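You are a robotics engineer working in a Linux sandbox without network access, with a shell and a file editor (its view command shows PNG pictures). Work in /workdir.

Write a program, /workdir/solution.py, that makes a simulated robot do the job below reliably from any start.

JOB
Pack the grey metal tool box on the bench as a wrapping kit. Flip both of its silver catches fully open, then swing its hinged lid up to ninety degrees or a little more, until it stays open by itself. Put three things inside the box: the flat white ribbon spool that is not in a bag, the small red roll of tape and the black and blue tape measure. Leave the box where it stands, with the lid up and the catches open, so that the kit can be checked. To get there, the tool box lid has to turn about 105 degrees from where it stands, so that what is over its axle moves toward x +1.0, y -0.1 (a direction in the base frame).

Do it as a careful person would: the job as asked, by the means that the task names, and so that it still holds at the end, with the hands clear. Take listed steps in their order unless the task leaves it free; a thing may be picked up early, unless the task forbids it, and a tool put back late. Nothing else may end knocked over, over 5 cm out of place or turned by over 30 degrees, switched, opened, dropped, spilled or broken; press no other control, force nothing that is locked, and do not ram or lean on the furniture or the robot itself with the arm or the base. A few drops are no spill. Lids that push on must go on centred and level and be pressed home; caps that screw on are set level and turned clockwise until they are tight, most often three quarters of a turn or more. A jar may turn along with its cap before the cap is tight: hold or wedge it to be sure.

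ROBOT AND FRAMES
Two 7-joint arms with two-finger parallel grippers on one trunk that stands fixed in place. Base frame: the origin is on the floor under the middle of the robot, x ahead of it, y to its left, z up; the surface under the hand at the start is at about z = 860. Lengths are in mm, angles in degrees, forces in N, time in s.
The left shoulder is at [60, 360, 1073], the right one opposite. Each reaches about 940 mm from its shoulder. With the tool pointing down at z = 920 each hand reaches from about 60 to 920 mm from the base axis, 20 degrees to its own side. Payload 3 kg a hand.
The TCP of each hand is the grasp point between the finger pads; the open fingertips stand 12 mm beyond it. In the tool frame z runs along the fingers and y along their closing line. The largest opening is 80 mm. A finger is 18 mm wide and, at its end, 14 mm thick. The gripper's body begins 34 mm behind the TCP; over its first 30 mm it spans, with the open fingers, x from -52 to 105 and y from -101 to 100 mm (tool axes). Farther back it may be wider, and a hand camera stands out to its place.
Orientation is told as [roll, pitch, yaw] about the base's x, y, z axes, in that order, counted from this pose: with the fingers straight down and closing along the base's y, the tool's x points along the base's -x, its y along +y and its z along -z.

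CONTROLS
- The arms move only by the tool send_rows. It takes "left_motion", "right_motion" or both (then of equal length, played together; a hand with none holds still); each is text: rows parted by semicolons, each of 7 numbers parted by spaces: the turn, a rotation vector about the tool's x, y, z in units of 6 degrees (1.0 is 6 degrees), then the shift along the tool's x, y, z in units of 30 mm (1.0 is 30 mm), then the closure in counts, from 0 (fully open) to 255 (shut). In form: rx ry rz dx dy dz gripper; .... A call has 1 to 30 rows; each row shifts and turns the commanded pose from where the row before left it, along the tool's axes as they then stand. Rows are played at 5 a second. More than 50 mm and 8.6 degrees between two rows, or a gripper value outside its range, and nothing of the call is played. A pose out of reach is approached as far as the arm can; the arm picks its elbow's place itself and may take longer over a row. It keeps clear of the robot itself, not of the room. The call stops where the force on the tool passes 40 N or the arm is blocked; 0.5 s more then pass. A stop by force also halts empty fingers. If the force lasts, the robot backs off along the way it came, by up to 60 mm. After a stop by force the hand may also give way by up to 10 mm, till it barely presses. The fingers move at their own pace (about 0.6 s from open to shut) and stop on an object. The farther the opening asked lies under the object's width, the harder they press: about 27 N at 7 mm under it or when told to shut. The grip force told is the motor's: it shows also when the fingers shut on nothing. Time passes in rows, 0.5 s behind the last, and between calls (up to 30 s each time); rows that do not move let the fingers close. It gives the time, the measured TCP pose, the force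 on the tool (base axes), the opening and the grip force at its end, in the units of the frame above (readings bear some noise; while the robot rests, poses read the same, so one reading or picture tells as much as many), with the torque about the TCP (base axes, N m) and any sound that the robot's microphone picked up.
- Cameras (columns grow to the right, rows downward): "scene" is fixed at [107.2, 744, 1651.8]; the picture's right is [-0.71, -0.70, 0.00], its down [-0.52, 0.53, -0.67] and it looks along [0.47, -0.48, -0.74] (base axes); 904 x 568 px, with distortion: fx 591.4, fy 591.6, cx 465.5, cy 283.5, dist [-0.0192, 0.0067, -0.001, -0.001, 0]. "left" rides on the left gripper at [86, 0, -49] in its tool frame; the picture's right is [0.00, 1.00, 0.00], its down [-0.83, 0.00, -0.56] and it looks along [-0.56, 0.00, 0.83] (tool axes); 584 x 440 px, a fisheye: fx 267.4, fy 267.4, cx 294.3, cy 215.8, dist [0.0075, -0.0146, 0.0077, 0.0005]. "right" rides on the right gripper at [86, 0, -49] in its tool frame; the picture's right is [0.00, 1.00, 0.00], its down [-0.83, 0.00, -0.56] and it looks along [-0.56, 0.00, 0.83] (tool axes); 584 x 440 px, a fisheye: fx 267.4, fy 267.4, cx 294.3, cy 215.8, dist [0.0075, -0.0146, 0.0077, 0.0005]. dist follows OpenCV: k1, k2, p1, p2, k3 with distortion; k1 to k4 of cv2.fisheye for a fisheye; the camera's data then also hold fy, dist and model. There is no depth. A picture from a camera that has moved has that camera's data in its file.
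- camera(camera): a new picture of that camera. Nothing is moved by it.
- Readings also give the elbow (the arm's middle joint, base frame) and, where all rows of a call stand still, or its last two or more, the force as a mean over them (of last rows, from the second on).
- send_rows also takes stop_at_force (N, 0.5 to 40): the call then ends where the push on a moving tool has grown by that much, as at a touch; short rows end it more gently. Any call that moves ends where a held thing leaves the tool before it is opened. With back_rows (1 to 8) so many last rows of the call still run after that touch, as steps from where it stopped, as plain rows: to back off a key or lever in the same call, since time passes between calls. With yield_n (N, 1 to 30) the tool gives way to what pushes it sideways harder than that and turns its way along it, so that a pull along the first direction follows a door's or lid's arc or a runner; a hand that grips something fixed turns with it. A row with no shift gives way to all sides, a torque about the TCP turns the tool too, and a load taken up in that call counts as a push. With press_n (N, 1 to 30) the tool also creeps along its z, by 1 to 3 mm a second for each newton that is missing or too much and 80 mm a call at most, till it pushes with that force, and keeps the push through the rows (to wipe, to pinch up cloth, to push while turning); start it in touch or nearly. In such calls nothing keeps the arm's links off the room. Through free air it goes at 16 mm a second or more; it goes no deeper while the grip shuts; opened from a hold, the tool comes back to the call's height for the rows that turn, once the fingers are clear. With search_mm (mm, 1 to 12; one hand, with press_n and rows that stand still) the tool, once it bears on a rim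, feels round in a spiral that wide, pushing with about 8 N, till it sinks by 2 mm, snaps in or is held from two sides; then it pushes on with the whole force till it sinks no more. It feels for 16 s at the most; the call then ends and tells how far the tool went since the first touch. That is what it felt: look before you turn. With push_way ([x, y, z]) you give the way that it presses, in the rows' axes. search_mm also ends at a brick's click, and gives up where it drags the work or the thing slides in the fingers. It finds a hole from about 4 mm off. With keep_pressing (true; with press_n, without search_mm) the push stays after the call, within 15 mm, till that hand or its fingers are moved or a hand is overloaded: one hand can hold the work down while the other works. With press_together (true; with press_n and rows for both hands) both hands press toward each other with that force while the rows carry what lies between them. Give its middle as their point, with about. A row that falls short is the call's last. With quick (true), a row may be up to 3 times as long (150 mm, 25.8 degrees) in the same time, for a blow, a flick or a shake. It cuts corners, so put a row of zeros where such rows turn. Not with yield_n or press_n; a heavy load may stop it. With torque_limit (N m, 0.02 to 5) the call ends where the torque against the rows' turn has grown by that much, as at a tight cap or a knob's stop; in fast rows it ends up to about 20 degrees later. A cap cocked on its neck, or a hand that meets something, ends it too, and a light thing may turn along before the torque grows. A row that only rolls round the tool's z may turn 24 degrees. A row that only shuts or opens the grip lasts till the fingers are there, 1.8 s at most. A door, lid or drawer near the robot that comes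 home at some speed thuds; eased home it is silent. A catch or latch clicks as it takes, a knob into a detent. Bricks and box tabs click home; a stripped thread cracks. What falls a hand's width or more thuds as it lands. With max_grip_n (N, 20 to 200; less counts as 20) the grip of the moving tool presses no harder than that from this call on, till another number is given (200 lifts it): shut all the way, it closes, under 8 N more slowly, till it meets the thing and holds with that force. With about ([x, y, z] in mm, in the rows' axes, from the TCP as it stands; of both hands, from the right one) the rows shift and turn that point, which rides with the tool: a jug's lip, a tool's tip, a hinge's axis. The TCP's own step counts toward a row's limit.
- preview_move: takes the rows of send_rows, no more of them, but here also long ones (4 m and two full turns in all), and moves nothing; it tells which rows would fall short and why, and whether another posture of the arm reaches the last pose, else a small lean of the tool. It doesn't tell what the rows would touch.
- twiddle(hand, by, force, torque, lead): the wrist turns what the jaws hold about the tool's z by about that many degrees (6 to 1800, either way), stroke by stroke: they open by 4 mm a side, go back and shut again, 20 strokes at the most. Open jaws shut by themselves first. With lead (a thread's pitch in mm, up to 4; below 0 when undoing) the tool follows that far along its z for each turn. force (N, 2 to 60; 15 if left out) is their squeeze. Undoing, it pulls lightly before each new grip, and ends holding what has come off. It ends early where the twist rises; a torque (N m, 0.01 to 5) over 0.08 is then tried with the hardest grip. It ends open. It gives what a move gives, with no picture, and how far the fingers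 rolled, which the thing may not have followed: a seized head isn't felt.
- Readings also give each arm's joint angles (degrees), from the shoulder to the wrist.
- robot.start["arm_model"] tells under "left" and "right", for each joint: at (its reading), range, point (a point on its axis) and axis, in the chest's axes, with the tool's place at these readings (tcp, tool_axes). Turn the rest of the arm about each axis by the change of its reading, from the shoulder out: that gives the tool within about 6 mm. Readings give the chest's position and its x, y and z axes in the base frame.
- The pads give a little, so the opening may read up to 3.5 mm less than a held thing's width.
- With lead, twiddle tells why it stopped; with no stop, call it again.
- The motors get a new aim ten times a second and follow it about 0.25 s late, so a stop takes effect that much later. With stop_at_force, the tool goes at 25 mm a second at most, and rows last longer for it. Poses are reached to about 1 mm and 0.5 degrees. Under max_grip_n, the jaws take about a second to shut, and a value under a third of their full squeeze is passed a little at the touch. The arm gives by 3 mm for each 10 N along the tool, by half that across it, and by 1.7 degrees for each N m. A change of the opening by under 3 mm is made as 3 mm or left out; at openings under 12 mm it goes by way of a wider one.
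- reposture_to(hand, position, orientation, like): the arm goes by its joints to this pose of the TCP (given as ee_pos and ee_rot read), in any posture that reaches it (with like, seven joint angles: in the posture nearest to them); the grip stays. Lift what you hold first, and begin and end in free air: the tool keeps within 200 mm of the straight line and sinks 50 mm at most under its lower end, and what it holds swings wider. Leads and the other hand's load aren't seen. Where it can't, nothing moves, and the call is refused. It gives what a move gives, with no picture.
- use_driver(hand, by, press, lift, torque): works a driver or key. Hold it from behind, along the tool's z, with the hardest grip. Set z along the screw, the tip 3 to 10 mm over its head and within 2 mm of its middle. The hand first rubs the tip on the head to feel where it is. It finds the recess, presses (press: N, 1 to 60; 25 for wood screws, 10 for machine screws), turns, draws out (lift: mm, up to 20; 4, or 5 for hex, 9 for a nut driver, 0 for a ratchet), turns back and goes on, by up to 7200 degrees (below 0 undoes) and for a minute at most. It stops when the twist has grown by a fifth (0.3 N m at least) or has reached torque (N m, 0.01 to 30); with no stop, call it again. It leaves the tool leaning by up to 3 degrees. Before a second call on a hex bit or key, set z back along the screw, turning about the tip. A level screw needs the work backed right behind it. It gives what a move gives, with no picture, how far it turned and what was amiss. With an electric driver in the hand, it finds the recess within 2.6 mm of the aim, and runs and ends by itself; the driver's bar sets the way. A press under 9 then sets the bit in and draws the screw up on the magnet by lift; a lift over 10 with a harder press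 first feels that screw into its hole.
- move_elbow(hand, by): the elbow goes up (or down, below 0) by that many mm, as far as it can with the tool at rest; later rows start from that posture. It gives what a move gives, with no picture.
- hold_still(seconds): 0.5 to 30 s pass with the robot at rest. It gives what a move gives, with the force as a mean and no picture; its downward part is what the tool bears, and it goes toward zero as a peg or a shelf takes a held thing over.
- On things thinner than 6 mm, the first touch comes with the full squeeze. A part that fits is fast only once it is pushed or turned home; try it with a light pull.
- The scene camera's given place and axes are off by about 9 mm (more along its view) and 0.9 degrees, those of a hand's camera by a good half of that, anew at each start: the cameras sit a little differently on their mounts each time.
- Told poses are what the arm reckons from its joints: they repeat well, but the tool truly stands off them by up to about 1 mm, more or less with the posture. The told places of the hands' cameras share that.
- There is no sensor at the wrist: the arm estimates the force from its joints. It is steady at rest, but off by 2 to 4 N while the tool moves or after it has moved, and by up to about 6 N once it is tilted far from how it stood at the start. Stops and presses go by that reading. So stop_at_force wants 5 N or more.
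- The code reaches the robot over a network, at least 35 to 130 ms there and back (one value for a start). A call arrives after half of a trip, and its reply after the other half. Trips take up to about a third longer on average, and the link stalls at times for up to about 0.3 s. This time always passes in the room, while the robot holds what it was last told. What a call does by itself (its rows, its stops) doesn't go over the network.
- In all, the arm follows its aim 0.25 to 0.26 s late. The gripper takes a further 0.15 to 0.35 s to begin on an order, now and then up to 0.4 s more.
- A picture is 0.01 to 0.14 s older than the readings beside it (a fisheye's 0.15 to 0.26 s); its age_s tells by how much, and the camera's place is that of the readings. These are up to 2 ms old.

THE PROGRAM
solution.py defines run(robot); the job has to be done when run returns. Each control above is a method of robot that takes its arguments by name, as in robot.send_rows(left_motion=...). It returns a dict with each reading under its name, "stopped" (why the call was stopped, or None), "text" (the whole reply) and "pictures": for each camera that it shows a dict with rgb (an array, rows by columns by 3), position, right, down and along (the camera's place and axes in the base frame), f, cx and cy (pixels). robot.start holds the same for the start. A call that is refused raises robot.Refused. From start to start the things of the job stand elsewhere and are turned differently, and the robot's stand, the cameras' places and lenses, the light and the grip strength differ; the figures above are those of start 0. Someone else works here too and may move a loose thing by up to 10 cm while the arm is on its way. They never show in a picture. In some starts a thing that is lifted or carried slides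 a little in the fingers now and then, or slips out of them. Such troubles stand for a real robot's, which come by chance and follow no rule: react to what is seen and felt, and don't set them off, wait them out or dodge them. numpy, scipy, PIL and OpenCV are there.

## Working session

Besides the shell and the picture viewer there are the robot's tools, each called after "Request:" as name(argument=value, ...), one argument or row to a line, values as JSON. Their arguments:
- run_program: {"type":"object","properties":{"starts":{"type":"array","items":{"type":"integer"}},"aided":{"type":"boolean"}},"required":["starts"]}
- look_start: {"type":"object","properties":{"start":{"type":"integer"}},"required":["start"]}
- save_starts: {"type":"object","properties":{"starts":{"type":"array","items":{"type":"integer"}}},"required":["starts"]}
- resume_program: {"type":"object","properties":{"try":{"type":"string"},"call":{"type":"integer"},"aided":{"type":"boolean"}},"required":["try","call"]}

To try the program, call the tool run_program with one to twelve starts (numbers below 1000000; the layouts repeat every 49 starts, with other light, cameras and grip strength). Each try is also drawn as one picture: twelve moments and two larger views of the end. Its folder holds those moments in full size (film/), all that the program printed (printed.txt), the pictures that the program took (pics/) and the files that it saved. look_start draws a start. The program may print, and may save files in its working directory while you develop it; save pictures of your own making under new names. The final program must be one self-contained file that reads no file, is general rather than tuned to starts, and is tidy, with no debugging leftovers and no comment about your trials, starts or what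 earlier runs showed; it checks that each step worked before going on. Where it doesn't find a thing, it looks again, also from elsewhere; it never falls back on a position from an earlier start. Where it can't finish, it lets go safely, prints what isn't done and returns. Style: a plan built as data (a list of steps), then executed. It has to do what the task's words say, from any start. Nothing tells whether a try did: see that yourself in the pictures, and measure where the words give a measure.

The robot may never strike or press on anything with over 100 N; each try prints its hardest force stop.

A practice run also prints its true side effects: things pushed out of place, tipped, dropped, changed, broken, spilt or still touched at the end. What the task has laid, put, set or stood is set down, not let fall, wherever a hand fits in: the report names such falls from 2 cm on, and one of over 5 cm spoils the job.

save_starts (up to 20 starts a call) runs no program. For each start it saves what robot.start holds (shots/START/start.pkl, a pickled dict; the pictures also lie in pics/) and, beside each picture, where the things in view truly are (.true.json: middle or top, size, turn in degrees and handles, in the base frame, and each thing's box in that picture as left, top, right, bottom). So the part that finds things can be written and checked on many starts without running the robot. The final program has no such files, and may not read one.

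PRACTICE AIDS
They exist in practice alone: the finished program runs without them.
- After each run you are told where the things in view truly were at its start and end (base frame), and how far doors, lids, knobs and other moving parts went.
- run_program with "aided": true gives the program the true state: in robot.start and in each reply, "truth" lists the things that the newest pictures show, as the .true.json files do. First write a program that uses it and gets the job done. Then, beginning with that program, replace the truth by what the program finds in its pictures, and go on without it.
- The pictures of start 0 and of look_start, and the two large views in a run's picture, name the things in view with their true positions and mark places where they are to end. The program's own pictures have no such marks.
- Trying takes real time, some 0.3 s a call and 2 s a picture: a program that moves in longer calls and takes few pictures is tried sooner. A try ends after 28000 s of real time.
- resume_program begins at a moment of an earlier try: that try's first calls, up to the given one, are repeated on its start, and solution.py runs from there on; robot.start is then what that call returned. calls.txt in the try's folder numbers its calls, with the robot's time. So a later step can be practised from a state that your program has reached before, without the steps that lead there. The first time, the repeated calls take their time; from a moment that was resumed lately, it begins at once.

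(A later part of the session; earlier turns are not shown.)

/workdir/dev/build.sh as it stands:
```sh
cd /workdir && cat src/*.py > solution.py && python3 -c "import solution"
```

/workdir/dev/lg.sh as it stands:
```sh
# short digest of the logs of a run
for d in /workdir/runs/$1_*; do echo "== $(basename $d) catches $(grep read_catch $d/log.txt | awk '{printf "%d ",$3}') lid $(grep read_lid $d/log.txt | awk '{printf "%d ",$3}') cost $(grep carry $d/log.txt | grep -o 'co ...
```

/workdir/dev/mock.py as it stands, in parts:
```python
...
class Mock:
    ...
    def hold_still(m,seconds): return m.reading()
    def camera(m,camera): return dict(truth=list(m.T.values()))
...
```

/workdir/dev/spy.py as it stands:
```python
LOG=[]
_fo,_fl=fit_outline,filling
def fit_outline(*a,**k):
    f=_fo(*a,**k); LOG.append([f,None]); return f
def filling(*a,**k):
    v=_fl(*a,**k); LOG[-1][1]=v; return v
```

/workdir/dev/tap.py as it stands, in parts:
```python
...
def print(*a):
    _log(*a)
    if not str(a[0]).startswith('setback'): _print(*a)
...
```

Request:
run_program(
  starts=[235,236,237,238,239,240,241,242,243,244],
  aided=true,
)

```text
start 235: the program ran to its end; ended at 343 s after 155 calls; force stops 0; side effects: none; picture: runs/021_start235/film.png
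truly, at the start (base frame, mm): left tool box catch middle [468.0, -128.0, 980.0], turned to 0.0 degrees (shut 0.0, open 80.0); right tool box catch middle [373.0, -349.0, 980.0], turned to 0.0 degrees (shut 0.0, open 80.0); tool box lid middle [514.0, -285.0, 1000.0], turned to -0.0 degrees (shut 0.0, open 105.0); ribbon spool middle [827.0, 347.0, 872.0], turned -90.0 degrees; insulating tape middle [356.0, 29.0, 869.0], turned 34.0 degrees; tool box middle [514.0, -285.0, 920.0], turned -113.0 degrees; tape measure middle [285.0, 141.0, 893.0], turned 67.0 degrees; small white box middle [598.0, 84.0, 890.0], turned -81.0 degrees; packing tape roll middle [754.0, -48.0, 896.0], turned -90.0 degrees; bagged tool handle middle [548.0, 222.0, 871.0], turned -54.0 degrees; bagged pink case middle [754.0, 145.0, 876.0], turned -70.0 degrees
truly, at the end (base frame, mm): left tool box catch middle [475.0, -112.0, 959.0], turned to 80.0 degrees (shut 0.0, open 80.0); right tool box catch middle [379.0, -332.0, 959.0], turned to 80.0 degrees (shut 0.0, open 80.0); tool box lid middle [646.0, -339.0, 1069.0], turned to 105.0 degrees (shut 0.0, open 105.0); ribbon spool middle [554.0, -176.0, 876.0], turned -113.0 degrees; tool box top [515.0, -281.0, 864.0], turned -114.0 degrees; insulating tape middle [463.0, -336.0, 873.0], turned 101.0 degrees; tool box middle [515.0, -281.0, 920.0], turned -114.0 degrees; tape measure middle [471.0, -255.0, 897.0], turned -24.0 degrees
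truly, parts that move: left tool box catch turns from 0 (shut) to 80 (open) degrees: 0 at the start, 0 to 80 on the way, 80 at the end; right tool box catch turns from 0 (shut) to 80 (open) degrees: 0 at the start, 0 to 80 on the way, 80 at the end; tool box lid turns from 0 (shut) to 105 (open) degrees: -0 at the start, -0 to 105 on the way, 105 at the end; barcode scanner trigger turns from 0 (shut) to 12 (open) degrees: -0 at the start, -0 to -0 on the way, -0 at the end; right carton flap turns from 0 (shut) to 190 (open) degrees: -0 at the start, -0 to -0 on the way, -0 at the end; parcel scale tare button slides from 0 (shut) to 2 (open) mm: -0 at the start, -0 to -0 on the way, -0 at the end; left carton flap turns from 0 (shut) to 190 (open) degrees: -0 at the start, -0 to -0 on the way, -0 at the end; clamshell lid turns from 0 (shut) to 170 (open) degrees: -0 at the start, -0 to -0 on the way, -0 at the end
the kit is packed

start 236: the program ran to its end; ended at 494 s after 207 calls; force stops 0; side effects: none; picture: runs/021_start236/film.png
truly, at the start (base frame, mm): left tool box catch middle [399.0, -271.0, 980.0], turned to 0.0 degrees (shut 0.0, open 80.0); right tool box catch middle [562.0, -447.0, 980.0], turned to 0.0 degrees (shut 0.0, open 80.0); tool box lid middle [561.0, -292.0, 1000.0], turned to -0.0 degrees (shut 0.0, open 105.0); ribbon spool middle [927.0, 347.0, 872.0], turned -90.0 degrees; insulating tape middle [341.0, 479.0, 869.0], turned 58.0 degrees; tool box middle [561.0, -292.0, 920.0], turned -47.0 degrees; tape measure middle [421.0, 30.0, 893.0], turned 178.0 degrees; small white box middle [698.0, 83.0, 890.0], turned -81.0 degrees; bagged tool handle middle [648.0, 222.0, 871.0], turned -54.0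 degrees; parcel scale tare button middle [584.0, -665.0, 879.0], slid to -0.0 (shut 0.0, open 2.0); parcel scale middle [670.0, -610.0, 869.0], turned -90.0 degrees; barcode scanner trigger middle [868.0, -479.0, 985.0], turned to -0.0 degrees (shut 0.0, open 12.0)
truly, at the end (base frame, mm): left tool box catch middle [389.0, -261.0, 959.0], turned to 80.0 degrees (shut 0.0, open 80.0); right tool box catch middle [552.0, -437.0, 959.0], turned to 80.0 degrees (shut 0.0, open 80.0); tool box lid middle [665.0, -195.0, 1069.0], turned to 105.0 degrees (shut 0.0, open 105.0); ribbon spool middle [496.0, -205.0, 876.0], turned -56.0 degrees; tool box top [560.0, -292.0, 864.0], turned -47.0 degrees; insulating tape middle [589.0, -367.0, 873.0], turned 27.0 degrees; tool box middle [560.0, -292.0, 920.0], turned -47.0 degrees; tape measure middle [526.0, -322.0, 897.0], turned -137.0 degrees
truly, parts that move: left tool box catch turns from 0 (shut) to 80 (open) degrees: 0 at the start, 0 to 80 on the way, 80 at the end; right tool box catch turns from 0 (shut) to 80 (open) degrees: 0 at the start, 0 to 80 on the way, 80 at the end; tool box lid turns from 0 (shut) to 105 (open) degrees: -0 at the start, -0 to 105 on the way, 105 at the end; parcel scale tare button slides from 0 (shut) to 2 (open) mm: -0 at the start, -0 to -0 on the way, -0 at the end; barcode scanner trigger turns from 0 (shut) to 12 (open) degrees: -0 at the start, -0 to -0 on the way, -0 at the end; right carton flap turns from 0 (shut) to 190 (open) degrees: -0 at the start, -0 to -0 on the way, -0 at the end; terminal void key slides from 0 (shut) to 2 (open) mm: -0 at the start, -0 to -0 on the way, -0 at the end; terminal scrap key slides from 0 (shut) to 2 (open) mm: -0 at the start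, -0 to -0 on the way, -0 at the end
the kit is packed

start 237: the program ran to its end; ended at 346 s after 145 calls; force stops 0; side effects: none; picture: runs/021_start237/film.png
truly, at the start (base frame, mm): left tool box catch middle [677.0, -304.0, 980.0], turned to 0.0 degrees (shut 0.0, open 80.0); right tool box catch middle [662.0, -65.0, 980.0], turned to 0.0 degrees (shut 0.0, open 80.0); tool box lid middle [565.0, -185.0, 1000.0], turned to -0.0 degrees (shut 0.0, open 105.0); ribbon spool middle [827.0, 397.0, 872.0], turned -90.0 degrees; insulating tape middle [388.0, 363.0, 869.0], turned -101.0 degrees; tool box middle [565.0, -185.0, 920.0], turned 94.0 degrees; tape measure middle [434.0, 48.0, 893.0], turned -5.0 degrees; small white box middle [598.0, 134.0, 890.0], turned -81.0 degrees; barcode scanner trigger middle [769.0, -428.0, 985.0], turned to -0.0 degrees (shut 0.0, open 12.0); barcode scanner middle [780.0, -460.0, 956.0], turned -160.0 degrees; bagged tool handle middle [548.0, 272.0, 871.0], turned -54.0 degrees; packing tape roll middle [754.0, 2.0, 896.0], turned -90.0 degrees; bagged pink case middle [754.0, 195.0, 876.0], turned -70.0 degrees; parcel scale middle [570.0, -560.0, 869.0], turned -90.0 degrees
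truly, at the end (base frame, mm): left tool box catch middle [678.0, -316.0, 959.0], turned to 80.0 degrees (shut 0.0, open 80.0); right tool box catch middle [662.0, -76.0, 959.0], turned to 80.0 degrees (shut 0.0, open 80.0); tool box lid middle [422.0, -193.0, 1069.0], turned to 105.0 degrees (shut 0.0, open 105.0); ribbon spool middle [567.0, -72.0, 876.0], turned 44.0 degrees; tool box top [565.0, -184.0, 864.0], turned 94.0 degrees; insulating tape middle [568.0, -244.0, 873.0], turned 69.0 degrees; tool box middle [565.0, -184.0, 920.0], turned 94.0 degrees; tape measure middle [538.0, -184.0, 897.0], turned -176.0 degrees
truly, parts that move: left tool box catch turns from 0 (shut) to 80 (open) degrees: 0 at the start, 0 to 80 on the way, 80 at the end; right tool box catch turns from 0 (shut) to 80 (open) degrees: 0 at the start, 0 to 80 on the way, 80 at the end; tool box lid turns from 0 (shut) to 105 (open) degrees: -0 at the start, -0 to 105 on the way, 105 at the end; barcode scanner trigger turns from 0 (shut) to 12 (open) degrees: -0 at the start, -0 to -0 on the way, -0 at the end; parcel scale tare button slides from 0 (shut) to 2 (open) mm: -0 at the start, -0 to -0 on the way, -0 at the end; right carton flap turns from 0 (shut) to 190 (open) degrees: -0 at the start, -0 to -0 on the way, -0 at the end; left carton flap turns from 0 (shut) to 190 (open) degrees: -0 at the start, -0 to -0 on the way, -0 at the end; clamshell lid turns from 0 (shut) to 170 (open) degrees: -0 at the start, -0 to -0 on the way, -0 at the end
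the kit is packed

start 238: the program ran to its end; ended at 318 s after 141 calls; force stops 0; side effects: none; picture: runs/021_start238/film.png
truly, at the start (base frame, mm): left tool box catch middle [680.0, -301.0, 980.0], turned to 0.0 degrees (shut 0.0, open 80.0); right tool box catch middle [575.0, -85.0, 980.0], turned to 0.0 degrees (shut 0.0, open 80.0); tool box lid middle [531.0, -233.0, 1000.0], turned to -0.0 degrees (shut 0.0, open 105.0); ribbon spool middle [877.0, 397.0, 872.0], turned -90.0 degrees; insulating tape middle [453.0, 127.0, 869.0], turned -105.0 degrees; tool box middle [531.0, -233.0, 920.0], turned 116.0 degrees; tape measure middle [280.0, 126.0, 893.0], turned 159.0 degrees; small white box middle [648.0, 134.0, 890.0], turned -81.0 degrees; barcode scanner trigger middle [819.0, -428.0, 985.0], turned to -0.0 degrees (shut 0.0, open 12.0); barcode scanner middle [830.0, -460.0, 956.0], turned -160.0 degrees; parcel scale middle [620.0, -560.0, 869.0], turned -90.0 degrees; packing tape roll middle [804.0, 2.0, 896.0], turned -90.0 degrees; parcel scale tare button middle [534.0, -615.0, 879.0], slid to -0.0 (shut 0.0, open 2.0); bagged tool handle middle [598.0, 272.0, 871.0], turned -54.0 degrees
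truly, at the end (base frame, mm): left tool box catch middle [685.0, -313.0, 959.0], turned to 80.0 degrees (shut 0.0, open 80.0); right tool box catch middle [581.0, -97.0, 959.0], turned to 80.0 degrees (shut 0.0, open 80.0); tool box lid middle [402.0, -296.0, 1069.0], turned to 105.0 degrees (shut 0.0, open 105.0); ribbon spool middle [492.0, -133.0, 876.0], turned 44.0 degrees; tool box top [531.0, -233.0, 864.0], turned 116.0 degrees; insulating tape middle [571.0, -297.0, 873.0], turned -79.0 degrees; tool box middle [531.0, -233.0, 920.0], turned 116.0 degrees; tape measure middle [548.0, -225.0, 897.0], turned -154.0 degrees
truly, parts that move: left tool box catch turns from 0 (shut) to 80 (open) degrees: 0 at the start, 0 to 80 on the way, 80 at the end; right tool box catch turns from 0 (shut) to 80 (open) degrees: 0 at the start, 0 to 80 on the way, 80 at the end; tool box lid turns from 0 (shut) to 105 (open) degrees: -0 at the start, -0 to 105 on the way, 105 at the end; barcode scanner trigger turns from 0 (shut) to 12 (open) degrees: -0 at the start, -0 to -0 on the way, -0 at the end; parcel scale tare button slides from 0 (shut) to 2 (open) mm: -0 at the start, -0 to -0 on the way, -0 at the end; right carton flap turns from 0 (shut) to 190 (open) degrees: -0 at the start, -0 to -0 on the way, -0 at the end; left carton flap turns from 0 (shut) to 190 (open) degrees: -0 at the start, -0 to -0 on the way, -0 at the end; terminal scrap key slides from 0 (shut) to 2 (open) mm: -0 at the start, -0 to -0 on the way, -0 at the end
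the kit is packed

start 239: the program ran to its end; ended at 496 s after 209 calls; force stops 0; side effects: none; picture: runs/021_start239/film.png
truly, at the start (base frame, mm): left tool box catch middle [669.0, -394.0, 980.0], turned to 0.0 degrees (shut 0.0, open 80.0); right tool box catch middle [667.0, -154.0, 980.0], turned to 0.0 degrees (shut 0.0, open 80.0); tool box lid middle [564.0, -269.0, 1000.0], turned to -0.0 degrees (shut 0.0, open 105.0); ribbon spool middle [927.0, 347.0, 872.0], turned -90.0 degrees; insulating tape middle [450.0, 422.0, 869.0], turned -9.0 degrees; tool box middle [564.0, -269.0, 920.0], turned 90.0 degrees; tape measure middle [318.0, 207.0, 893.0], turned -92.0 degrees; barcode scanner trigger middle [869.0, -478.0, 985.0], turned to -0.0 degrees (shut 0.0, open 12.0)
truly, at the end (base frame, mm): left tool box catch middle [669.0, -407.0, 959.0], turned to 80.0 degrees (shut 0.0, open 80.0); right tool box catch middle [666.0, -167.0, 959.0], turned to 80.0 degrees (shut 0.0, open 80.0); tool box lid middle [420.0, -272.0, 1069.0], turned to 105.0 degrees (shut 0.0, open 105.0); ribbon spool middle [553.0, -379.0, 876.0], turned -176.0 degrees; tool box top [563.0, -270.0, 864.0], turned 91.0 degrees; insulating tape middle [560.0, -192.0, 873.0], turned -18.0 degrees; tool box middle [563.0, -270.0, 920.0], turned 91.0 degrees; tape measure middle [564.0, -269.0, 897.0], turned -171.0 degrees
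truly, parts that move: left tool box catch turns from 0 (shut) to 80 (open) degrees: 0 at the start, 0 to 80 on the way, 80 at the end; right tool box catch turns from 0 (shut) to 80 (open) degrees: 0 at the start, 0 to 80 on the way, 80 at the end; tool box lid turns from 0 (shut) to 105 (open) degrees: -0 at the start, -0 to 105 on the way, 105 at the end; barcode scanner trigger turns from 0 (shut) to 12 (open) degrees: -0 at the start, -0 to -0 on the way, -0 at the end; right carton flap turns from 0 (shut) to 190 (open) degrees: -0 at the start, -0 to -0 on the way, -0 at the end; terminal void key slides from 0 (shut) to 2 (open) mm: -0 at the start, -0 to -0 on the way, -0 at the end; parcel scale tare button slides from 0 (shut) to 2 (open) mm: -0 at the start, -0 to -0 on the way, -0 at the end; left carton flap turns from 0 (shut) to 190 (open) degrees: -0 at the start, -0 to -0 on the way, -0 at the end
the kit is packed

start 240: the program ran to its end; ended at 448 s after 199 calls; force stops 0; side effects: none; picture: runs/021_start240/film.png
truly, at the start (base frame, mm): left tool box catch middle [639.0, -207.0, 980.0], turned to 0.0 degrees (shut 0.0, open 80.0); right tool box catch middle [512.0, -3.0, 980.0], turned to 0.0 degrees (shut 0.0, open 80.0); tool box lid middle [484.0, -155.0, 1000.0], turned to -0.0 degrees (shut 0.0, open 105.0); ribbon spool middle [827.0, 397.0, 872.0], turned -90.0 degrees; insulating tape middle [255.0, 370.0, 869.0], turned 10.0 degrees; tool box middle [484.0, -155.0, 920.0], turned 122.0 degrees; tape measure middle [251.0, -53.0, 893.0], turned -105.0 degrees; barcode scanner trigger middle [769.0, -428.0, 985.0], turned to -0.0 degrees (shut 0.0, open 12.0); barcode scanner middle [780.0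, -460.0, 956.0], turned -160.0 degrees; small white box middle [598.0, 134.0, 890.0], turned -81.0 degrees
truly, at the end (base frame, mm): left tool box catch middle [646.0, -218.0, 959.0], turned to 80.0 degrees (shut 0.0, open 80.0); right tool box catch middle [519.0, -14.0, 959.0], turned to 80.0 degrees (shut 0.0, open 80.0); tool box lid middle [362.0, -231.0, 1069.0], turned to 105.0 degrees (shut 0.0, open 105.0); ribbon spool middle [546.0, -242.0, 876.0], turned -128.0 degrees; insulating tape middle [438.0, -92.0, 873.0], turned 97.0 degrees; tool box middle [484.0, -155.0, 920.0], turned 122.0 degrees; tape measure middle [524.0, -130.0, 897.0], turned -148.0 degrees
truly, parts that move: left tool box catch turns from 0 (shut) to 80 (open) degrees: 0 at the start, 0 to 80 on the way, 80 at the end; right tool box catch turns from 0 (shut) to 80 (open) degrees: 0 at the start, 0 to 80 on the way, 80 at the end; tool box lid turns from 0 (shut) to 105 (open) degrees: -0 at the start, -0 to 105 on the way, 105 at the end; barcode scanner trigger turns from 0 (shut) to 12 (open) degrees: -0 at the start, -0 to -0 on the way, -0 at the end; parcel scale tare button slides from 0 (shut) to 2 (open) mm: -0 at the start, -0 to -0 on the way, -0 at the end; left carton flap turns from 0 (shut) to 190 (open) degrees: -0 at the start, -0 to -0 on the way, -0 at the end; right carton flap turns from 0 (shut) to 190 (open) degrees: -0 at the start, -0 to -0 on the way, -0 at the end; terminal scrap key slides from 0 (shut) to 2 (open) mm: -0 at the start, -0 to -0 on the way, -0 at the end
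the kit is packed

start 241: the program ran to its end; ended at 342 s after 150 calls; force stops 0; side effects: none; picture: runs/021_start241/film.png
truly, at the start (base frame, mm): left tool box catch middle [734.0, -164.0, 980.0], turned to 0.0 degrees (shut 0.0, open 80.0); right tool box catch middle [497.0, -123.0, 980.0], turned to 0.0 degrees (shut 0.0, open 80.0); tool box lid middle [592.0, -245.0, 1000.0], turned to -0.0 degrees (shut 0.0, open 105.0); ribbon spool middle [827.0, 347.0, 872.0], turned -90.0 degrees; insulating tape middle [380.0, 130.0, 869.0], turned 71.0 degrees; tool box middle [592.0, -245.0, 920.0], turned 170.0 degrees; tape measure middle [296.0, -90.0, 893.0], turned -132.0 degrees; barcode scanner trigger middle [768.0, -479.0, 985.0], turned to -0.0 degrees (shut 0.0, open 12.0); barcode scanner middle [780.0, -510.0, 956.0], turned -160.0 degrees
truly, at the end (base frame, mm): left tool box catch middle [745.0, -165.0, 959.0], turned to 80.0 degrees (shut 0.0, open 80.0); right tool box catch middle [508.0, -125.0, 959.0], turned to 80.0 degrees (shut 0.0, open 80.0); tool box lid middle [567.0, -386.0, 1069.0], turned to 105.0 degrees (shut 0.0, open 105.0); ribbon spool middle [490.0, -212.0, 876.0], turned 92.0 degrees; tool box top [591.0, -245.0, 864.0], turned 170.0 degrees; insulating tape middle [673.0, -225.0, 873.0], turned 152.0 degrees; tool box middle [591.0, -245.0, 920.0], turned 170.0 degrees; tape measure middle [600.0, -197.0, 897.0], turned 80.0 degrees
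truly, parts that move: left tool box catch turns from 0 (shut) to 80 (open) degrees: 0 at the start, 0 to 80 on the way, 80 at the end; right tool box catch turns from 0 (shut) to 80 (open) degrees: 0 at the start, 0 to 80 on the way, 80 at the end; tool box lid turns from 0 (shut) to 105 (open) degrees: -0 at the start, -0 to 105 on the way, 105 at the end; barcode scanner trigger turns from 0 (shut) to 12 (open) degrees: -0 at the start, -0 to -0 on the way, -0 at the end; parcel scale tare button slides from 0 (shut) to 2 (open) mm: -0 at the start, -0 to -0 on the way, -0 at the end; left carton flap turns from 0 (shut) to 190 (open) degrees: -0 at the start, -0 to -0 on the way, -0 at the end; right carton flap turns from 0 (shut) to 190 (open) degrees: -0 at the start, -0 to -0 on the way, -0 at the end; clamshell lid turns from 0 (shut) to 170 (open) degrees: -0 at the start, -0 to -0 on the way, -0 at the end
the kit is packed

start 242: the program ran to its end; ended at 397 s after 169 calls; force stops 0; side effects: none; picture: runs/021_start242/film.png
truly, at the start (base frame, mm): left tool box catch middle [670.0, -313.0, 980.0], turned to 0.0 degrees (shut 0.0, open 80.0); right tool box catch middle [638.0, -75.0, 980.0], turned to 0.0 degrees (shut 0.0, open 80.0); tool box lid middle [550.0, -202.0, 1000.0], turned to -0.0 degrees (shut 0.0, open 105.0); ribbon spool middle [827.0, 347.0, 872.0], turned -90.0 degrees; insulating tape middle [368.0, 340.0, 869.0], turned 25.0 degrees; tool box middle [550.0, -202.0, 920.0], turned 98.0 degrees; tape measure middle [238.0, 102.0, 893.0], turned 92.0 degrees; small white box middle [598.0, 84.0, 890.0], turned -81.0 degrees; bagged tool handle middle [548.0, 222.0, 871.0], turned -54.0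 degrees
truly, at the end (base frame, mm): left tool box catch middle [672.0, -325.0, 959.0], turned to 80.0 degrees (shut 0.0, open 80.0); right tool box catch middle [639.0, -88.0, 959.0], turned to 80.0 degrees (shut 0.0, open 80.0); tool box lid middle [408.0, -221.0, 1069.0], turned to 105.0 degrees (shut 0.0, open 105.0); ribbon spool middle [542.0, -93.0, 876.0], turned 48.0 degrees; tool box top [550.0, -202.0, 864.0], turned 98.0 degrees; insulating tape middle [555.0, -263.0, 873.0], turned -164.0 degrees; tool box middle [550.0, -202.0, 920.0], turned 98.0 degrees; tape measure middle [535.0, -204.0, 897.0], turned 0.0 degrees
truly, parts that move: left tool box catch turns from 0 (shut) to 80 (open) degrees: 0 at the start, 0 to 80 on the way, 80 at the end; right tool box catch turns from 0 (shut) to 80 (open) degrees: 0 at the start, 0 to 80 on the way, 80 at the end; tool box lid turns from 0 (shut) to 105 (open) degrees: -0 at the start, -0 to 105 on the way, 105 at the end; right carton flap turns from 0 (shut) to 190 (open) degrees: -0 at the start, -0 to -0 on the way, -0 at the end; left carton flap turns from 0 (shut) to 190 (open) degrees: -0 at the start, -0 to -0 on the way, -0 at the end; terminal repair key slides from 0 (shut) to 2 (open) mm: -0 at the start, -0 to -0 on the way, -0 at the end; terminal restock key slides from 0 (shut) to 2 (open) mm: -0 at the start, -0 to -0 on the way, -0 at the end; terminal power key slides from 0 (shut) to 2 (open) mm: -0 at the start, -0 to -0 on the way, -0 at the end
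the kit is packed

start 243: the program ran to its end; ended at 437 s after 185 calls; force stops 0; side effects: none; picture: runs/021_start243/film.png
truly, at the start (base frame, mm): left tool box catch middle [565.0, -431.0, 980.0], turned to 0.0 degrees (shut 0.0, open 80.0); right tool box catch middle [613.0, -196.0, 980.0], turned to 0.0 degrees (shut 0.0, open 80.0); tool box lid middle [488.0, -287.0, 1000.0], turned to -0.0 degrees (shut 0.0, open 105.0); ribbon spool middle [827.0, 347.0, 872.0], turned -90.0 degrees; insulating tape middle [291.0, 216.0, 869.0], turned 41.0 degrees; tool box middle [488.0, -287.0, 920.0], turned 78.0 degrees; tape measure middle [251.0, -97.0, 893.0], turned -46.0 degrees; small white box middle [598.0, 84.0, 890.0], turned -81.0 degrees; barcode scanner trigger middle [769.0, -478.0, 985.0], turned to -0.0 degrees (shut 0.0, open 12.0)
truly, at the end (base frame, mm): left tool box catch middle [561.0, -445.0, 959.0], turned to 80.0 degrees (shut 0.0, open 80.0); right tool box catch middle [610.0, -210.0, 959.0], turned to 80.0 degrees (shut 0.0, open 80.0); tool box lid middle [347.0, -259.0, 1069.0], turned to 105.0 degrees (shut 0.0, open 105.0); ribbon spool middle [516.0, -182.0, 876.0], turned 48.0 degrees; insulating tape middle [479.0, -365.0, 873.0], turned 33.0 degrees; tool box middle [488.0, -288.0, 920.0], turned 78.0 degrees; tape measure middle [493.0, -289.0, 897.0], turned 160.0 degrees
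truly, parts that move: left tool box catch turns from 0 (shut) to 80 (open) degrees: 0 at the start, 0 to 80 on the way, 80 at the end; right tool box catch turns from 0 (shut) to 80 (open) degrees: 0 at the start, 0 to 80 on the way, 80 at the end; tool box lid turns from 0 (shut) to 105 (open) degrees: -0 at the start, -0 to 105 on the way, 105 at the end; barcode scanner trigger turns from 0 (shut) to 12 (open) degrees: -0 at the start, -0 to -0 on the way, -0 at the end; right carton flap turns from 0 (shut) to 190 (open) degrees: -0 at the start, -0 to -0 on the way, -0 at the end; terminal void key slides from 0 (shut) to 2 (open) mm: -0 at the start, -0 to -0 on the way, -0 at the end; terminal scrap key slides from 0 (shut) to 2 (open) mm: -0 at the start, -0 to -0 on the way, -0 at the end; parcel scale tare button slides from 0 (shut) to 2 (open) mm: -0 at the start, -0 to -0 on the way, -0 at the end
the kit is packed

start 244: the program ran to its end; ended at 332 s after 144 calls; force stops 0; side effects: none; picture: runs/021_start244/film.png
truly, at the start (base frame, mm): left tool box catch middle [721.0, -195.0, 980.0], turned to 0.0 degrees (shut 0.0, open 80.0); right tool box catch middle [481.0, -179.0, 980.0], turned to 0.0 degrees (shut 0.0, open 80.0); tool box lid middle [588.0, -290.0, 1000.0], turned to -0.0 degrees (shut 0.0, open 105.0); ribbon spool middle [927.0, 447.0, 872.0], turned -90.0 degrees; insulating tape middle [339.0, 388.0, 869.0], turned 46.0 degrees; tool box middle [588.0, -290.0, 920.0], turned 176.0 degrees; tape measure middle [350.0, 295.0, 893.0], turned -98.0 degrees; parcel scale tare button middle [584.0, -565.0, 879.0], slid to -0.0 (shut 0.0, open 2.0)
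truly, at the end (base frame, mm): left tool box catch middle [734.0, -196.0, 959.0], turned to 80.0 degrees (shut 0.0, open 80.0); right tool box catch middle [494.0, -179.0, 959.0], turned to 80.0 degrees (shut 0.0, open 80.0); tool box lid middle [579.0, -433.0, 1069.0], turned to 105.0 degrees (shut 0.0, open 105.0); ribbon spool middle [482.0, -291.0, 876.0], turned 126.0 degrees; tool box top [588.0, -290.0, 864.0], turned 176.0 degrees; insulating tape middle [669.0, -264.0, 873.0], turned 63.0 degrees; tool box middle [588.0, -290.0, 920.0], turned 176.0 degrees; tape measure middle [594.0, -242.0, 897.0], turned 86.0 degrees
truly, parts that move: left tool box catch turns from 0 (shut) to 80 (open) degrees: 0 at the start, 0 to 80 on the way, 80 at the end; right tool box catch turns from 0 (shut) to 80 (open) degrees: 0 at the start, 0 to 80 on the way, 80 at the end; tool box lid turns from 0 (shut) to 105 (open) degrees: -0 at the start, -0 to 105 on the way, 105 at the end; parcel scale tare button slides from 0 (shut) to 2 (open) mm: -0 at the start, -0 to -0 on the way, -0 at the end; barcode scanner trigger turns from 0 (shut) to 12 (open) degrees: -0 at the start, -0 to -0 on the way, -0 at the end; right carton flap turns from 0 (shut) to 190 (open) degrees: -0 at the start, -0 to -0 on the way, -0 at the end; clamshell lid turns from 0 (shut) to 170 (open) degrees: -0 at the start, -0 to -0 on the way, -0 at the end
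the kit is packed
```

```bash
cd /workdir && sh dev/lg.sh 021; grep -hE "find_box|box_is_in" runs/021_start235/log.txt
```

```text
== 021_start235 catches 90 80 85 85  lid 0 0 105 105 105 105  cost 0.2+0.9 0.0+0.8 1.4+0.0 
  v9 box_is_in_place False [ 2.6 -1.7 -0.4] s0.64
== 021_start236 catches 85 80 85 80  lid 105 105 105 105  cost 0.8+0.8 0.3+1.2 0.0+1.1 3.2+2.0 0.0+0.0 0.0+0.0 
  v17 play left stopped in row 5 (left hand): the force on the tool changed  dz 16.7
setback (pack the roll of tape): the fingers did not close on the roll of tape
  v27 play right stopped in row 5 (right hand): the force on the tool changed dz 16.3
  v30 play right stopped in row 6 (right hand): the held thing left the tool; dz -118.1
setback (pack the tape measure): the right hand fell short of its aim (stopped in row 6 (right hand): the held thing left the
  slip at [ 421.5   31.6 1066.9]
== 021_start237 catches 80 90 70 75  lid 107 107 107 107  cost 0.3+1.5 0.2+2.5 3.4+0.0 
== 021_start238 catches 80 75 70 75  lid 106 106 107 107  cost 0.3+0.9 0.0+1.2 0.0+0.2 
  v17 play left stopped in row 5 (left hand): the force on the tool changed  dz 16.5
== 021_start239 catches 85 90 75 80  lid 105 105 105 105  cost 0.9+0.1 0.0+2.6 0.0+2.6 1.6+3.3 0.4+3.3 0.0+0.4 
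  v17 play left stopped in row 6 (left hand): the force on the tool changed  dz 13.6
  v20 play right stopped in row 6 (right hand): the held thing left the tool; dz -151.2
setback (pack the ribbon spool): the right hand fell short of its aim (stopped in row 6 (right hand): the held thing left the
  slip at [ 396.    31.3 1033.8]
  v24 play right stopped in row 5 (right hand): the force on the tool changed dz 14.9
  v27 play right stopped in row 12 (right hand): the held thing left the tool dz -1.6
setback (pack the roll of tape): the right hand fell short of its aim (stopped in row 12 (right hand): the held thing left th
  slip at [ 471.9  258.8 1169.2]
== 021_start240 catches 80 75 70 75  lid 106 106 106 106  cost 9.9+1.3 0.2+0.9 0.8+0.8 0.3+0.8 0.1+0.0 
  v23 play right stopped in row 7 (right hand): the held thing left the tool; dz -141.6
setback (pack the roll of tape): the right hand fell short of its aim (stopped in row 7 (right hand): the held thing left the
  slip at [ 267.5  331.5 1043.4]
== 021_start241 catches 75 85 75 75  lid 106 106 106 106  cost 0.3+2.2 0.1+0.8 0.4+0.4 
== 021_start242 catches 80 90 70 75  lid 106 106 106 106  cost 0.3+1.2 0.0+2.6 0.1+2.6 0.0+0.5 
setback (pack the roll of tape): the fingers did not close on the roll of tape
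== 021_start243 catches 80 85 80 80  lid 106 106 106 106  cost 0.0+0.5 0.1+1.4 0.0+1.7 0.0+1.7 1.2+0.1 
setback (pack the roll of tape): the fingers did not close on the roll of tape
== 021_start244 catches 80 85 80 75  lid 106 106 106 106  cost 0.5+2.0 6.3+0.8 0.0+0.2 
  v6 find_box [  -4.3   -3.6 -180. ] s0.37
  v8 find_box [  -3.2   -1.8 -180. ] s0.38
  v9 box_is_in_place False [ 2.6 -1.7 -0.4] s0.64
  v11 find_box [-3.6 -0.4 -0.6] s0.90
  v11 find_box [-3.6 -0.4 -0.6] s0.90
  v13 box_is_in_place True [-1.7 -3.2 -0.6] s0.57
  v15 box_is_in_place True [-0.  -3.2 -0.5] s0.73
  v17 find_box [-3.3 -0.6 -0.1] s0.72
  v17 find_box [-3.3 -0.6 -0.1] s0.72
  v29 find_box [-3.4 -0.6 -0. ] s0.71
  v29 find_box [-3.4 -0.6 -0. ] s0.71
```

```bash
cd /workdir && for s in 236 242 243; do echo == $s; grep -n -B5 -A7 "did not close" runs/021_start$s/log.txt | cut -c1-150; done; ls runs/021_start236 | head -20; sed -n 1,12p runs/021_start236/calls.txt | cut -c1-200
```

```text
== 236
30-  v20 play left stopped in row 6 (left hand): the force on the tool changed  dz 10.3
31-  v21 follow_thing roll of tape True [-0.4  2.1  0.5] sh0 s1.00
32-  carry roll of tape right cost 0.0+1.1 to [ 624.9 -334.4  880.1] lean 8
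33-  v22 follow_thing roll of tape True [-0.3  1.8  0.5] sh0 s1.00
34-  v23 follow_thing roll of tape True [-1.   1.5  0.5] sh0 s0.91
35:setback (pack the roll of tape): the fingers did not close on the roll of tape
36-  v23 attempt == pack the roll of tape False t=296
37-  v25 find_thing roll of tape True [0.2 1.9 0.5] sh0 s1.00
38-  carry roll of tape right cost 3.2+2.0 to [ 589.5 -366.8  879. ] lean 0
39-  v26 follow_thing roll of tape True [0.9 1.3 0.5] sh0 s0.99
40-  v27 follow_thing roll of tape True [0.8 0.9 0.5] sh0 s0.93
41-  v27 play right stopped in row 5 (right hand): the force on the tool changed dz 16.3
42-  v28 follow_thing roll of tape True [-1.4  0.1  0.5] sh0 s0.92
== 242
25-  v18 follow_thing ribbon spool True [-0.1 -0.  -0.5] sh0 s1.00
26-  v18 attempt == pack the ribbon spool True t=210
27-  carry roll of tape right cost 0.0+2.6 to [ 555.  -262.7  881.8] lean 22
28-  v19 follow_thing roll of tape True [-0.9 -0.1  0.5] sh0 s1.00
29-  v20 follow_thing roll of tape True [-1.  -0.5  0.5] sh0 s1.00
30:setback (pack the roll of tape): the fingers did not close on the roll of tape
31-  v20 attempt == pack the roll of tape False t=248
32-  v22 find_thing roll of tape True [ 0.  -1.   0.5] sh0 s1.00
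33-  carry roll of tape right cost 0.1+2.6 to [ 555.  -262.7  881.8] lean 22
34-  v23 follow_thing roll of tape True [-1.2  0.6  0.5] sh0 s1.00
35-  v24 follow_thing roll of tape True [-1.  -0.9  0.5] sh0 s1.00
36-  v24 play right stopped in row 7 (right hand): the force on the tool changed dz 10.0
37-  v25 follow_thing roll of tape True [-0.4  0.7  0.5] sh0 s1.00
== 243
30-  v21 follow_thing ribbon spool True [-0.8  0.1 -0.5] sh0 s0.97
31-  v21 attempt == pack the ribbon spool True t=264
32-  carry roll of tape right cost 0.0+1.7 to [ 479.4 -363.8  880.9] lean 15
33-  v22 follow_thing roll of tape True [-0.8 -0.1  0.5] sh0 s1.00
34-  v23 follow_thing roll of tape True [-0.   0.4  0.5] sh0 s0.98
35:setback (pack the roll of tape): the fingers did not close on the roll of tape
36-  v23 attempt == pack the roll of tape False t=291
37-  v25 find_thing roll of tape True [0.3 0.  0.5] sh0 s1.00
38-  carry roll of tape right cost 0.0+1.7 to [ 479.4 -363.8  880.9] lean 15
39-  v26 follow_thing roll of tape True [-0.4  0.2  0.5] sh0 s1.00
40-  v27 follow_thing roll of tape True [0.3 0.1 0.5] sh0 s0.99
41-  v27 play right stopped in row 7 (right hand): the force on the tool changed dz 10.5
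42-  v28 follow_thing roll of tape True [0.  0.4 0.5] sh0 s1.00
bare.png
calls.txt
film
film.png
hops.txt
log.txt
pics
printed.txt
solution.py
v00.pkl
v01.pkl
v02.pkl
v03.pkl
v04.pkl
v05.pkl
v06.pkl
v07.pkl
v08.pkl
v09.pkl
v10.pkl
1 3.5 s reposture_to
2 5.0 s reposture_to
3 6.2 s hold_still
4 6.3 s camera
5 9.7 s reposture_to
6 10.8 s hold_still
7 11.0 s camera
8 16.1 s reposture_to
9 17.3 s hold_still
10 17.4 s camera
11 19.4 s reposture_to
12 21.4 s reposture_to
```

```bash
cd /workdir && for s in 236 242 243; do echo == $s; t=$(grep -A1 "did not close" runs/021_start$s/log.txt | grep -o 't=[0-9]*' | cut -c3-); awk -v t=$t '$2>t-14 && $2<t+3' runs/021_start$s/calls.txt; done; cat dev/sub.py; ls dev
```

```text
== 236
117 286.1 s send_rows
118 287.2 s hold_still
119 287.3 s camera
120 291.2 s send_rows
121 293.4 s send_rows
122 295.5 s send_rows
123 298.3 s send_rows
== 242
100 237.9 s send_rows
101 239.0 s hold_still
102 239.3 s camera
103 243.1 s send_rows
104 245.3 s send_rows
105 247.5 s send_rows
106 250.3 s send_rows
== 243
117 281.5 s send_rows
118 282.6 s hold_still
119 282.6 s camera
120 286.4 s send_rows
121 288.6 s send_rows
122 290.6 s send_rows
123 293.4 s send_rows
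def sub(path, pairs):
    s=open('/workdir/src/'+path).read()
    for a,b in pairs:
        assert s.count(a)==1,(path,a,s.count(a))
        s=s.replace(a,b)
    open('/workdir/src/'+path,'w').write(s)
build.sh
build_aided.sh
build_tap.sh
cache_011_start103.pkl
cache_011_start105.pkl
cache_011_start111.pkl
cache_011_start112.pkl
cache_011_start114.pkl
cache_011_start117.pkl
cache_011_start125.pkl
cache_011_start127.pkl
cache_011_start132.pkl
cache_011_start134.pkl
cache_011_start139.pkl
cache_011_start142.pkl
cache_012_start201.pkl
cache_012_start204.pkl
cache_012_start206.pkl
cache_013_start201.pkl
cache_013_start208.pkl
cache_013_start209.pkl
cache_013_start211.pkl
cache_014_start197.pkl
cache_014_start198.pkl
cache_014_start199.pkl
cache_014_start200.pkl
cache_014_start202.pkl
cache_014_start208.pkl
cache_016_start203.pkl
cache_016_start205.pkl
cache_016_start207.pkl
cache_016_start210.pkl
cache_019_start217.pkl
cache_019_start218.pkl
cache_019_start219.pkl
cache_019_start220.pkl
cache_019_start221.pkl
cache_019_start222.pkl
cache_019_start223.pkl
cache_019_start224.pkl
common.py
e1.py
e2.py
e3.py
e4.py
e5.py
eyes_aided.py
feas.py
feas2.py
inject.py
kin0.py
lg.sh
lib0.py
m0.png
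m1.png
mock.py
show.py
spy.py
sub.py
survey_only.py
t10.py
t11.py
t12.py
t13.py
t14.py
t15.py
t16.py
t17.py
t18.py
t19.py
t2.py
t20.py
t21.py
t22.py
t23.py
t24.py
t25.py
t26.py
t27.py
t28.py
t29.py
t3.py
t30.py
t31.py
t32.py
t33.py
t34.py
t35.py
t36.py
t37.py
t38.py
t39.py
t4.py
t40.py
t41.py
t42.py
t42b.py
t43.py
t44.py
t5.py
t6.py
t7.py
t8.py
t9.py
t_plan.py
tap.py
vc.py
vl.py
```

```bash
cd /workdir && cat > solution.py <<'E'
def run(robot):
    s=robot.start
    print({k:s[k] for k in s if 'opening' in k or 'finger' in k or k=='time_s'})
    for _ in range(3):
        s=robot.hold_still(seconds=0.5)
        print({k:s[k] for k in s if 'opening' in k or 'finger' in k or k=='time_s'})
    robot.camera(camera='right')
E
```

```text
(no output)
```

Request:
resume_program(
  try="runs/021_start242",
  call=104,
  aided=true,
)

```text
start 242: the program ran to its end; ended at 249 s after 4 calls; force stops 0; side effects: none; picture: runs/022_start242/film.png
truly, at the start (base frame, mm): left tool box catch middle [670.0, -313.0, 980.0], turned to 0.0 degrees (shut 0.0, open 80.0); right tool box catch middle [638.0, -75.0, 980.0], turned to 0.0 degrees (shut 0.0, open 80.0); tool box lid middle [550.0, -202.0, 1000.0], turned to -0.0 degrees (shut 0.0, open 105.0); ribbon spool middle [827.0, 347.0, 872.0], turned -90.0 degrees; insulating tape middle [368.0, 340.0, 869.0], turned 25.0 degrees; tool box middle [550.0, -202.0, 920.0], turned 98.0 degrees; tape measure middle [238.0, 102.0, 893.0], turned 92.0 degrees; small white box middle [598.0, 84.0, 890.0], turned -81.0 degrees; bagged tool handle middle [548.0, 222.0, 871.0], turned -54.0 degrees
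truly, at the end (base frame, mm): left tool box catch middle [672.0, -325.0, 959.0], turned to 80.0 degrees (shut 0.0, open 80.0); right tool box catch middle [639.0, -88.0, 959.0], turned to 80.0 degrees (shut 0.0, open 80.0); tool box lid middle [408.0, -221.0, 1069.0], turned to 105.0 degrees (shut 0.0, open 105.0); ribbon spool middle [542.0, -93.0, 876.0], turned 48.0 degrees; tool box top [550.0, -202.0, 864.0], turned 98.0 degrees; insulating tape middle [399.0, 383.0, 869.0], turned 28.0 degrees; tool box middle [550.0, -202.0, 920.0], turned 98.0 degrees; tape measure middle [238.0, 102.0, 893.0], turned 92.0 degrees; bagged spoon middle [585.0, 351.0, 867.0], turned -70.0 degrees; bagged tool handle middle [548.0, 222.0, 871.0], turned -54.0 degrees; bag of air fittings middle [620.0, 450.0, 875.0], turned -75.0 degrees; bagged strap middle [698.0, 272.0, 869.0], turned -77.0 degrees; small white box middle [598.0, 84.0, 890.0], turned -81.0 degrees; bagged pink case middle [754.0, 145.0, 876.0], turned -70.0 degrees
truly, parts that move: left tool box catch turns from 0 (shut) to 80 (open) degrees: 0 at the start, 0 to 80 on the way, 80 at the end; right tool box catch turns from 0 (shut) to 80 (open) degrees: 0 at the start, 0 to 80 on the way, 80 at the end; tool box lid turns from 0 (shut) to 105 (open) degrees: -0 at the start, -0 to 105 on the way, 105 at the end; barcode scanner trigger turns from 0 (shut) to 12 (open) degrees: -0 at the start, -0 to -0 on the way, -0 at the end; right carton flap turns from 0 (shut) to 190 (open) degrees: -0 at the start, -0 to -0 on the way, -0 at the end; left carton flap turns from 0 (shut) to 190 (open) degrees: -0 at the start, -0 to -0 on the way, -0 at the end; terminal repair key slides from 0 (shut) to 2 (open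) mm: -0 at the start, -0 to -0 on the way, -0 at the end; terminal restock key slides from 0 (shut) to 2 (open) mm: -0 at the start, -0 to -0 on the way, -0 at the end
{'time_s': 245.3, 'left_opening': 80.0, 'left_finger_force': 0.1, 'right_opening': 0.0, 'right_finger_force': 34.2}
{'time_s': 246.4, 'left_opening': 80.0, 'left_finger_force': 0.1, 'right_opening': 0.0, 'right_finger_force': 33.9}
{'time_s': 247.5, 'left_opening': 80.0, 'left_finger_force': 0.0, 'right_opening': 0.0, 'right_finger_force': 33.8}
{'time_s': 248.6, 'left_opening': 80.0, 'left_finger_force': 0.2, 'right_opening': 0.0, 'right_finger_force': 33.9}
```

Request:
resume_program(
  try="runs/021_start243",
  call=121,
  aided=true,
)

```text
start 243: the program ran to its end; ended at 292 s after 4 calls; force stops 0; side effects: none; picture: runs/023_start243/film.png
truly, at the start (base frame, mm): left tool box catch middle [565.0, -431.0, 980.0], turned to 0.0 degrees (shut 0.0, open 80.0); right tool box catch middle [613.0, -196.0, 980.0], turned to 0.0 degrees (shut 0.0, open 80.0); tool box lid middle [488.0, -287.0, 1000.0], turned to -0.0 degrees (shut 0.0, open 105.0); ribbon spool middle [827.0, 347.0, 872.0], turned -90.0 degrees; insulating tape middle [291.0, 216.0, 869.0], turned 41.0 degrees; tool box middle [488.0, -287.0, 920.0], turned 78.0 degrees; tape measure middle [251.0, -97.0, 893.0], turned -46.0 degrees; small white box middle [598.0, 84.0, 890.0], turned -81.0 degrees; barcode scanner trigger middle [769.0, -478.0, 985.0], turned to -0.0 degrees (shut 0.0, open 12.0)
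truly, at the end (base frame, mm): left tool box catch middle [561.0, -445.0, 959.0], turned to 80.0 degrees (shut 0.0, open 80.0); right tool box catch middle [610.0, -210.0, 959.0], turned to 80.0 degrees (shut 0.0, open 80.0); tool box lid middle [347.0, -259.0, 1069.0], turned to 105.0 degrees (shut 0.0, open 105.0); ribbon spool middle [516.0, -182.0, 876.0], turned 48.0 degrees; tool box top [488.0, -288.0, 864.0], turned 78.0 degrees; insulating tape middle [289.0, 316.0, 869.0], turned 44.0 degrees; tool box middle [488.0, -288.0, 920.0], turned 78.0 degrees; tape measure middle [251.0, -97.0, 893.0], turned -46.0 degrees; bagged tool handle middle [548.0, 222.0, 871.0], turned -54.0 degrees; bagged spoon middle [585.0, 351.0, 867.0], turned -70.0 degrees; small white box middle [598.0, 84.0, 890.0], turned -81.0 degrees; bag of air fittings middle [620.0, 450.0, 875.0], turned -75.0 degrees; bagged strap middle [697.0, 271.0, 869.0], turned -76.0 degrees
truly, parts that move: left tool box catch turns from 0 (shut) to 80 (open) degrees: 0 at the start, 0 to 80 on the way, 80 at the end; right tool box catch turns from 0 (shut) to 80 (open) degrees: 0 at the start, 0 to 80 on the way, 80 at the end; tool box lid turns from 0 (shut) to 105 (open) degrees: -0 at the start, -0 to 105 on the way, 105 at the end; barcode scanner trigger turns from 0 (shut) to 12 (open) degrees: -0 at the start, -0 to -0 on the way, -0 at the end; right carton flap turns from 0 (shut) to 190 (open) degrees: -0 at the start, -0 to -0 on the way, -0 at the end; terminal void key slides from 0 (shut) to 2 (open) mm: -0 at the start, -0 to -0 on the way, -0 at the end; terminal scrap key slides from 0 (shut) to 2 (open) mm: -0 at the start, -0 to -0 on the way, -0 at the end; parcel scale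 tare button slides from 0 (shut) to 2 (open) mm: -0 at the start, -0 to -0 on the way, -0 at the end
{'time_s': 288.6, 'left_opening': 80.0, 'left_finger_force': 0.1, 'right_opening': 0.0, 'right_finger_force': 24.5}
{'time_s': 289.6, 'left_opening': 80.0, 'left_finger_force': 0.2, 'right_opening': 0.0, 'right_finger_force': 24.5}
{'time_s': 290.7, 'left_opening': 80.0, 'left_finger_force': 0.0, 'right_opening': 0.0, 'right_finger_force': 24.2}
{'time_s': 291.8, 'left_opening': 80.0, 'left_finger_force': 0.1, 'right_opening': 0.0, 'right_finger_force': 24.8}
```

```bash
cd /workdir && sh dev/build.sh; cat dev/t44.py; echo ------; cat dev/vl.py; echo -----; cat dev/t43.py | head -40; nproc
```

```text
exec(open('/workdir/dev/t25.py').read().split("if __name__=='__main__':")[0]); exec(open('/workdir/dev/spy.py').read())
import glob,os
ims=[]
for d in sorted(glob.glob('/workdir/runs/01[23469]_*')):
    r=os.path.basename(d); W=prep(r); V=W[:9]; th=MEASURE; E=Eyes(R0,World()); E.world.box=tb(W[0]); T=np.array(V[-1].v['truth'][NAMES[th]]['centre'])
    LOG.clear(); ok=E.fit_thing(th,V,E.guesses(th,V,FLAT),FLAT)
    G=[l for l in LOG if np.linalg.norm(l[0].pose[:2,3]-T[:2])<20]; B=[l for l in LOG if np.linalg.norm(l[0].pose[:2,3]-T[:2])>60 and l[0].support>0.55 and E.remoteness(l[0].pose[:3,3])<REACH]
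    f,fill=max(G,key=lambda l:l[0].support) if G else (Fit(0,0,0),0)
    print(r[9:],f'{f.support:.2f} f{fill:.2f}','' if ok else 'MISS',[f'{l[0].support:.2f} f{l[1]:.2f} n{l[0].seen:.1f} {l[0].pose[:2,3].round()}' for l in sorted(B,key=lambda l:-l[1])[:1]],flush=True)
    if r=='019_start222':
        for v in V:
            if v.sees(T[None])[0]:
                c=v.pixels(T); M=np.float32([[3,0,90-3*c[0]],[0,3,90-3*c[1]]]); ims.append(np.vstack([cv2.warpAffine(x,M,(180,180)) for x in (bgr(v.v),np.dstack([np.uint8(128+127*looks_blue(v))]*3))]))
cv2.imwrite('/workdir/dev/m0.png',np.hstack(ims))
------
import sys,time; sys.path.insert(0,'/workdir/dev')
from vc import *
import glob as _g
for f in sorted(_g.glob('/workdir/src/[0-6]*.py')): exec(compile(open(f).read(),f,'exec'))
def prep(r,cache=True):
    V=views(r); cams={s:Camera() for s in SIDES}
    import os
    fn=f'/workdir/dev/cache_{r}.pkl'
    if cache and os.path.exists(fn):
        for s,d in pickle.load(open(fn,'rb')).items(): cams[s].__dict__.update(d)
    else:
        W=[View(cams[v['side']],v['pic'],v['tcp']) for v in V[:7]]
        for s in SIDES: learn_bench_colour(cams[s],[w for w in W if w.camera is cams[s]])
        t=time.time(); res=[learn_mounts(list(cams.values()),W,k) for k in (12,3)]
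        print(r,np.round(res,2),round(time.time()-t,1),*[(c.mount[:3,3].round(1),Rotation.from_matrix(c.mount[:3,:3]).as_rotvec(degrees=True).round(2)) for c in cams.values()])
        pickle.dump({s:c.__dict__ for s,c in cams.items()},open(fn,'wb'))
    W=[View(cams[v['side']],v['pic'],v['tcp']) for v in V]
    for v,w in zip(V,W): w.v=v
    return W
-----
exec(open('/workdir/dev/t25.py').read().split("if __name__=='__main__':")[0]); exec(open('/workdir/dev/spy.py').read())
ims=[]
for r,th in [('011_start117',ROLL),('011_start134',ROLL),('013_start211',ROLL),('014_start202',MEASURE),('011_start139',MEASURE)]:
    W=prep(r); V=W[:9]; E=Eyes(R0,World()); E.world.box=tb(W[0]); T=np.array(V[-1].v['truth'][NAMES[th]]['centre'])
    LOG.clear(); E.fit_thing(th,V,E.guesses(th,V,0),FLAT)
    m=lambda l:l[0].support*min(1,.5+l[0].seen/1.6)*ramp(l[1],LOOKS[th].filled[0]/2,LOOKS[th].filled[0])*(l[1]<=LOOKS[th].filled[1])
    f,fill=max([l for l in LOG if np.linalg.norm(l[0].pose[:2,3]-T[:2])>60],key=m); p=f.pose[:3,3]
    t=max([l for l in LOG if np.linalg.norm(l[0].pose[:2,3]-T[:2])<20],key=m)
    print(r,p.round(),f'{f.support:.2f} n{f.seen:.1f} fill {fill:.2f} true fill {t[1]:.2f} n{t[0].seen:.1f}',np.linalg.norm(p-R0.arms['right'].shoulder).round())
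    v=min([v for v in V if v.sees(p[None],E.world.solids())[0]],key=lambda v:np.linalg.norm(v.pose[:3,3]-p)); c=v.pixels(p)
    M=np.float32([[3,0,140-3*c[0]],[0,3,140-3*c[1]]]); ims.append(cv2.warpAffine(bgr(v.v),M,(280,280)))
cv2.imwrite('/workdir/dev/m0.png',np.hstack(ims))
2
```

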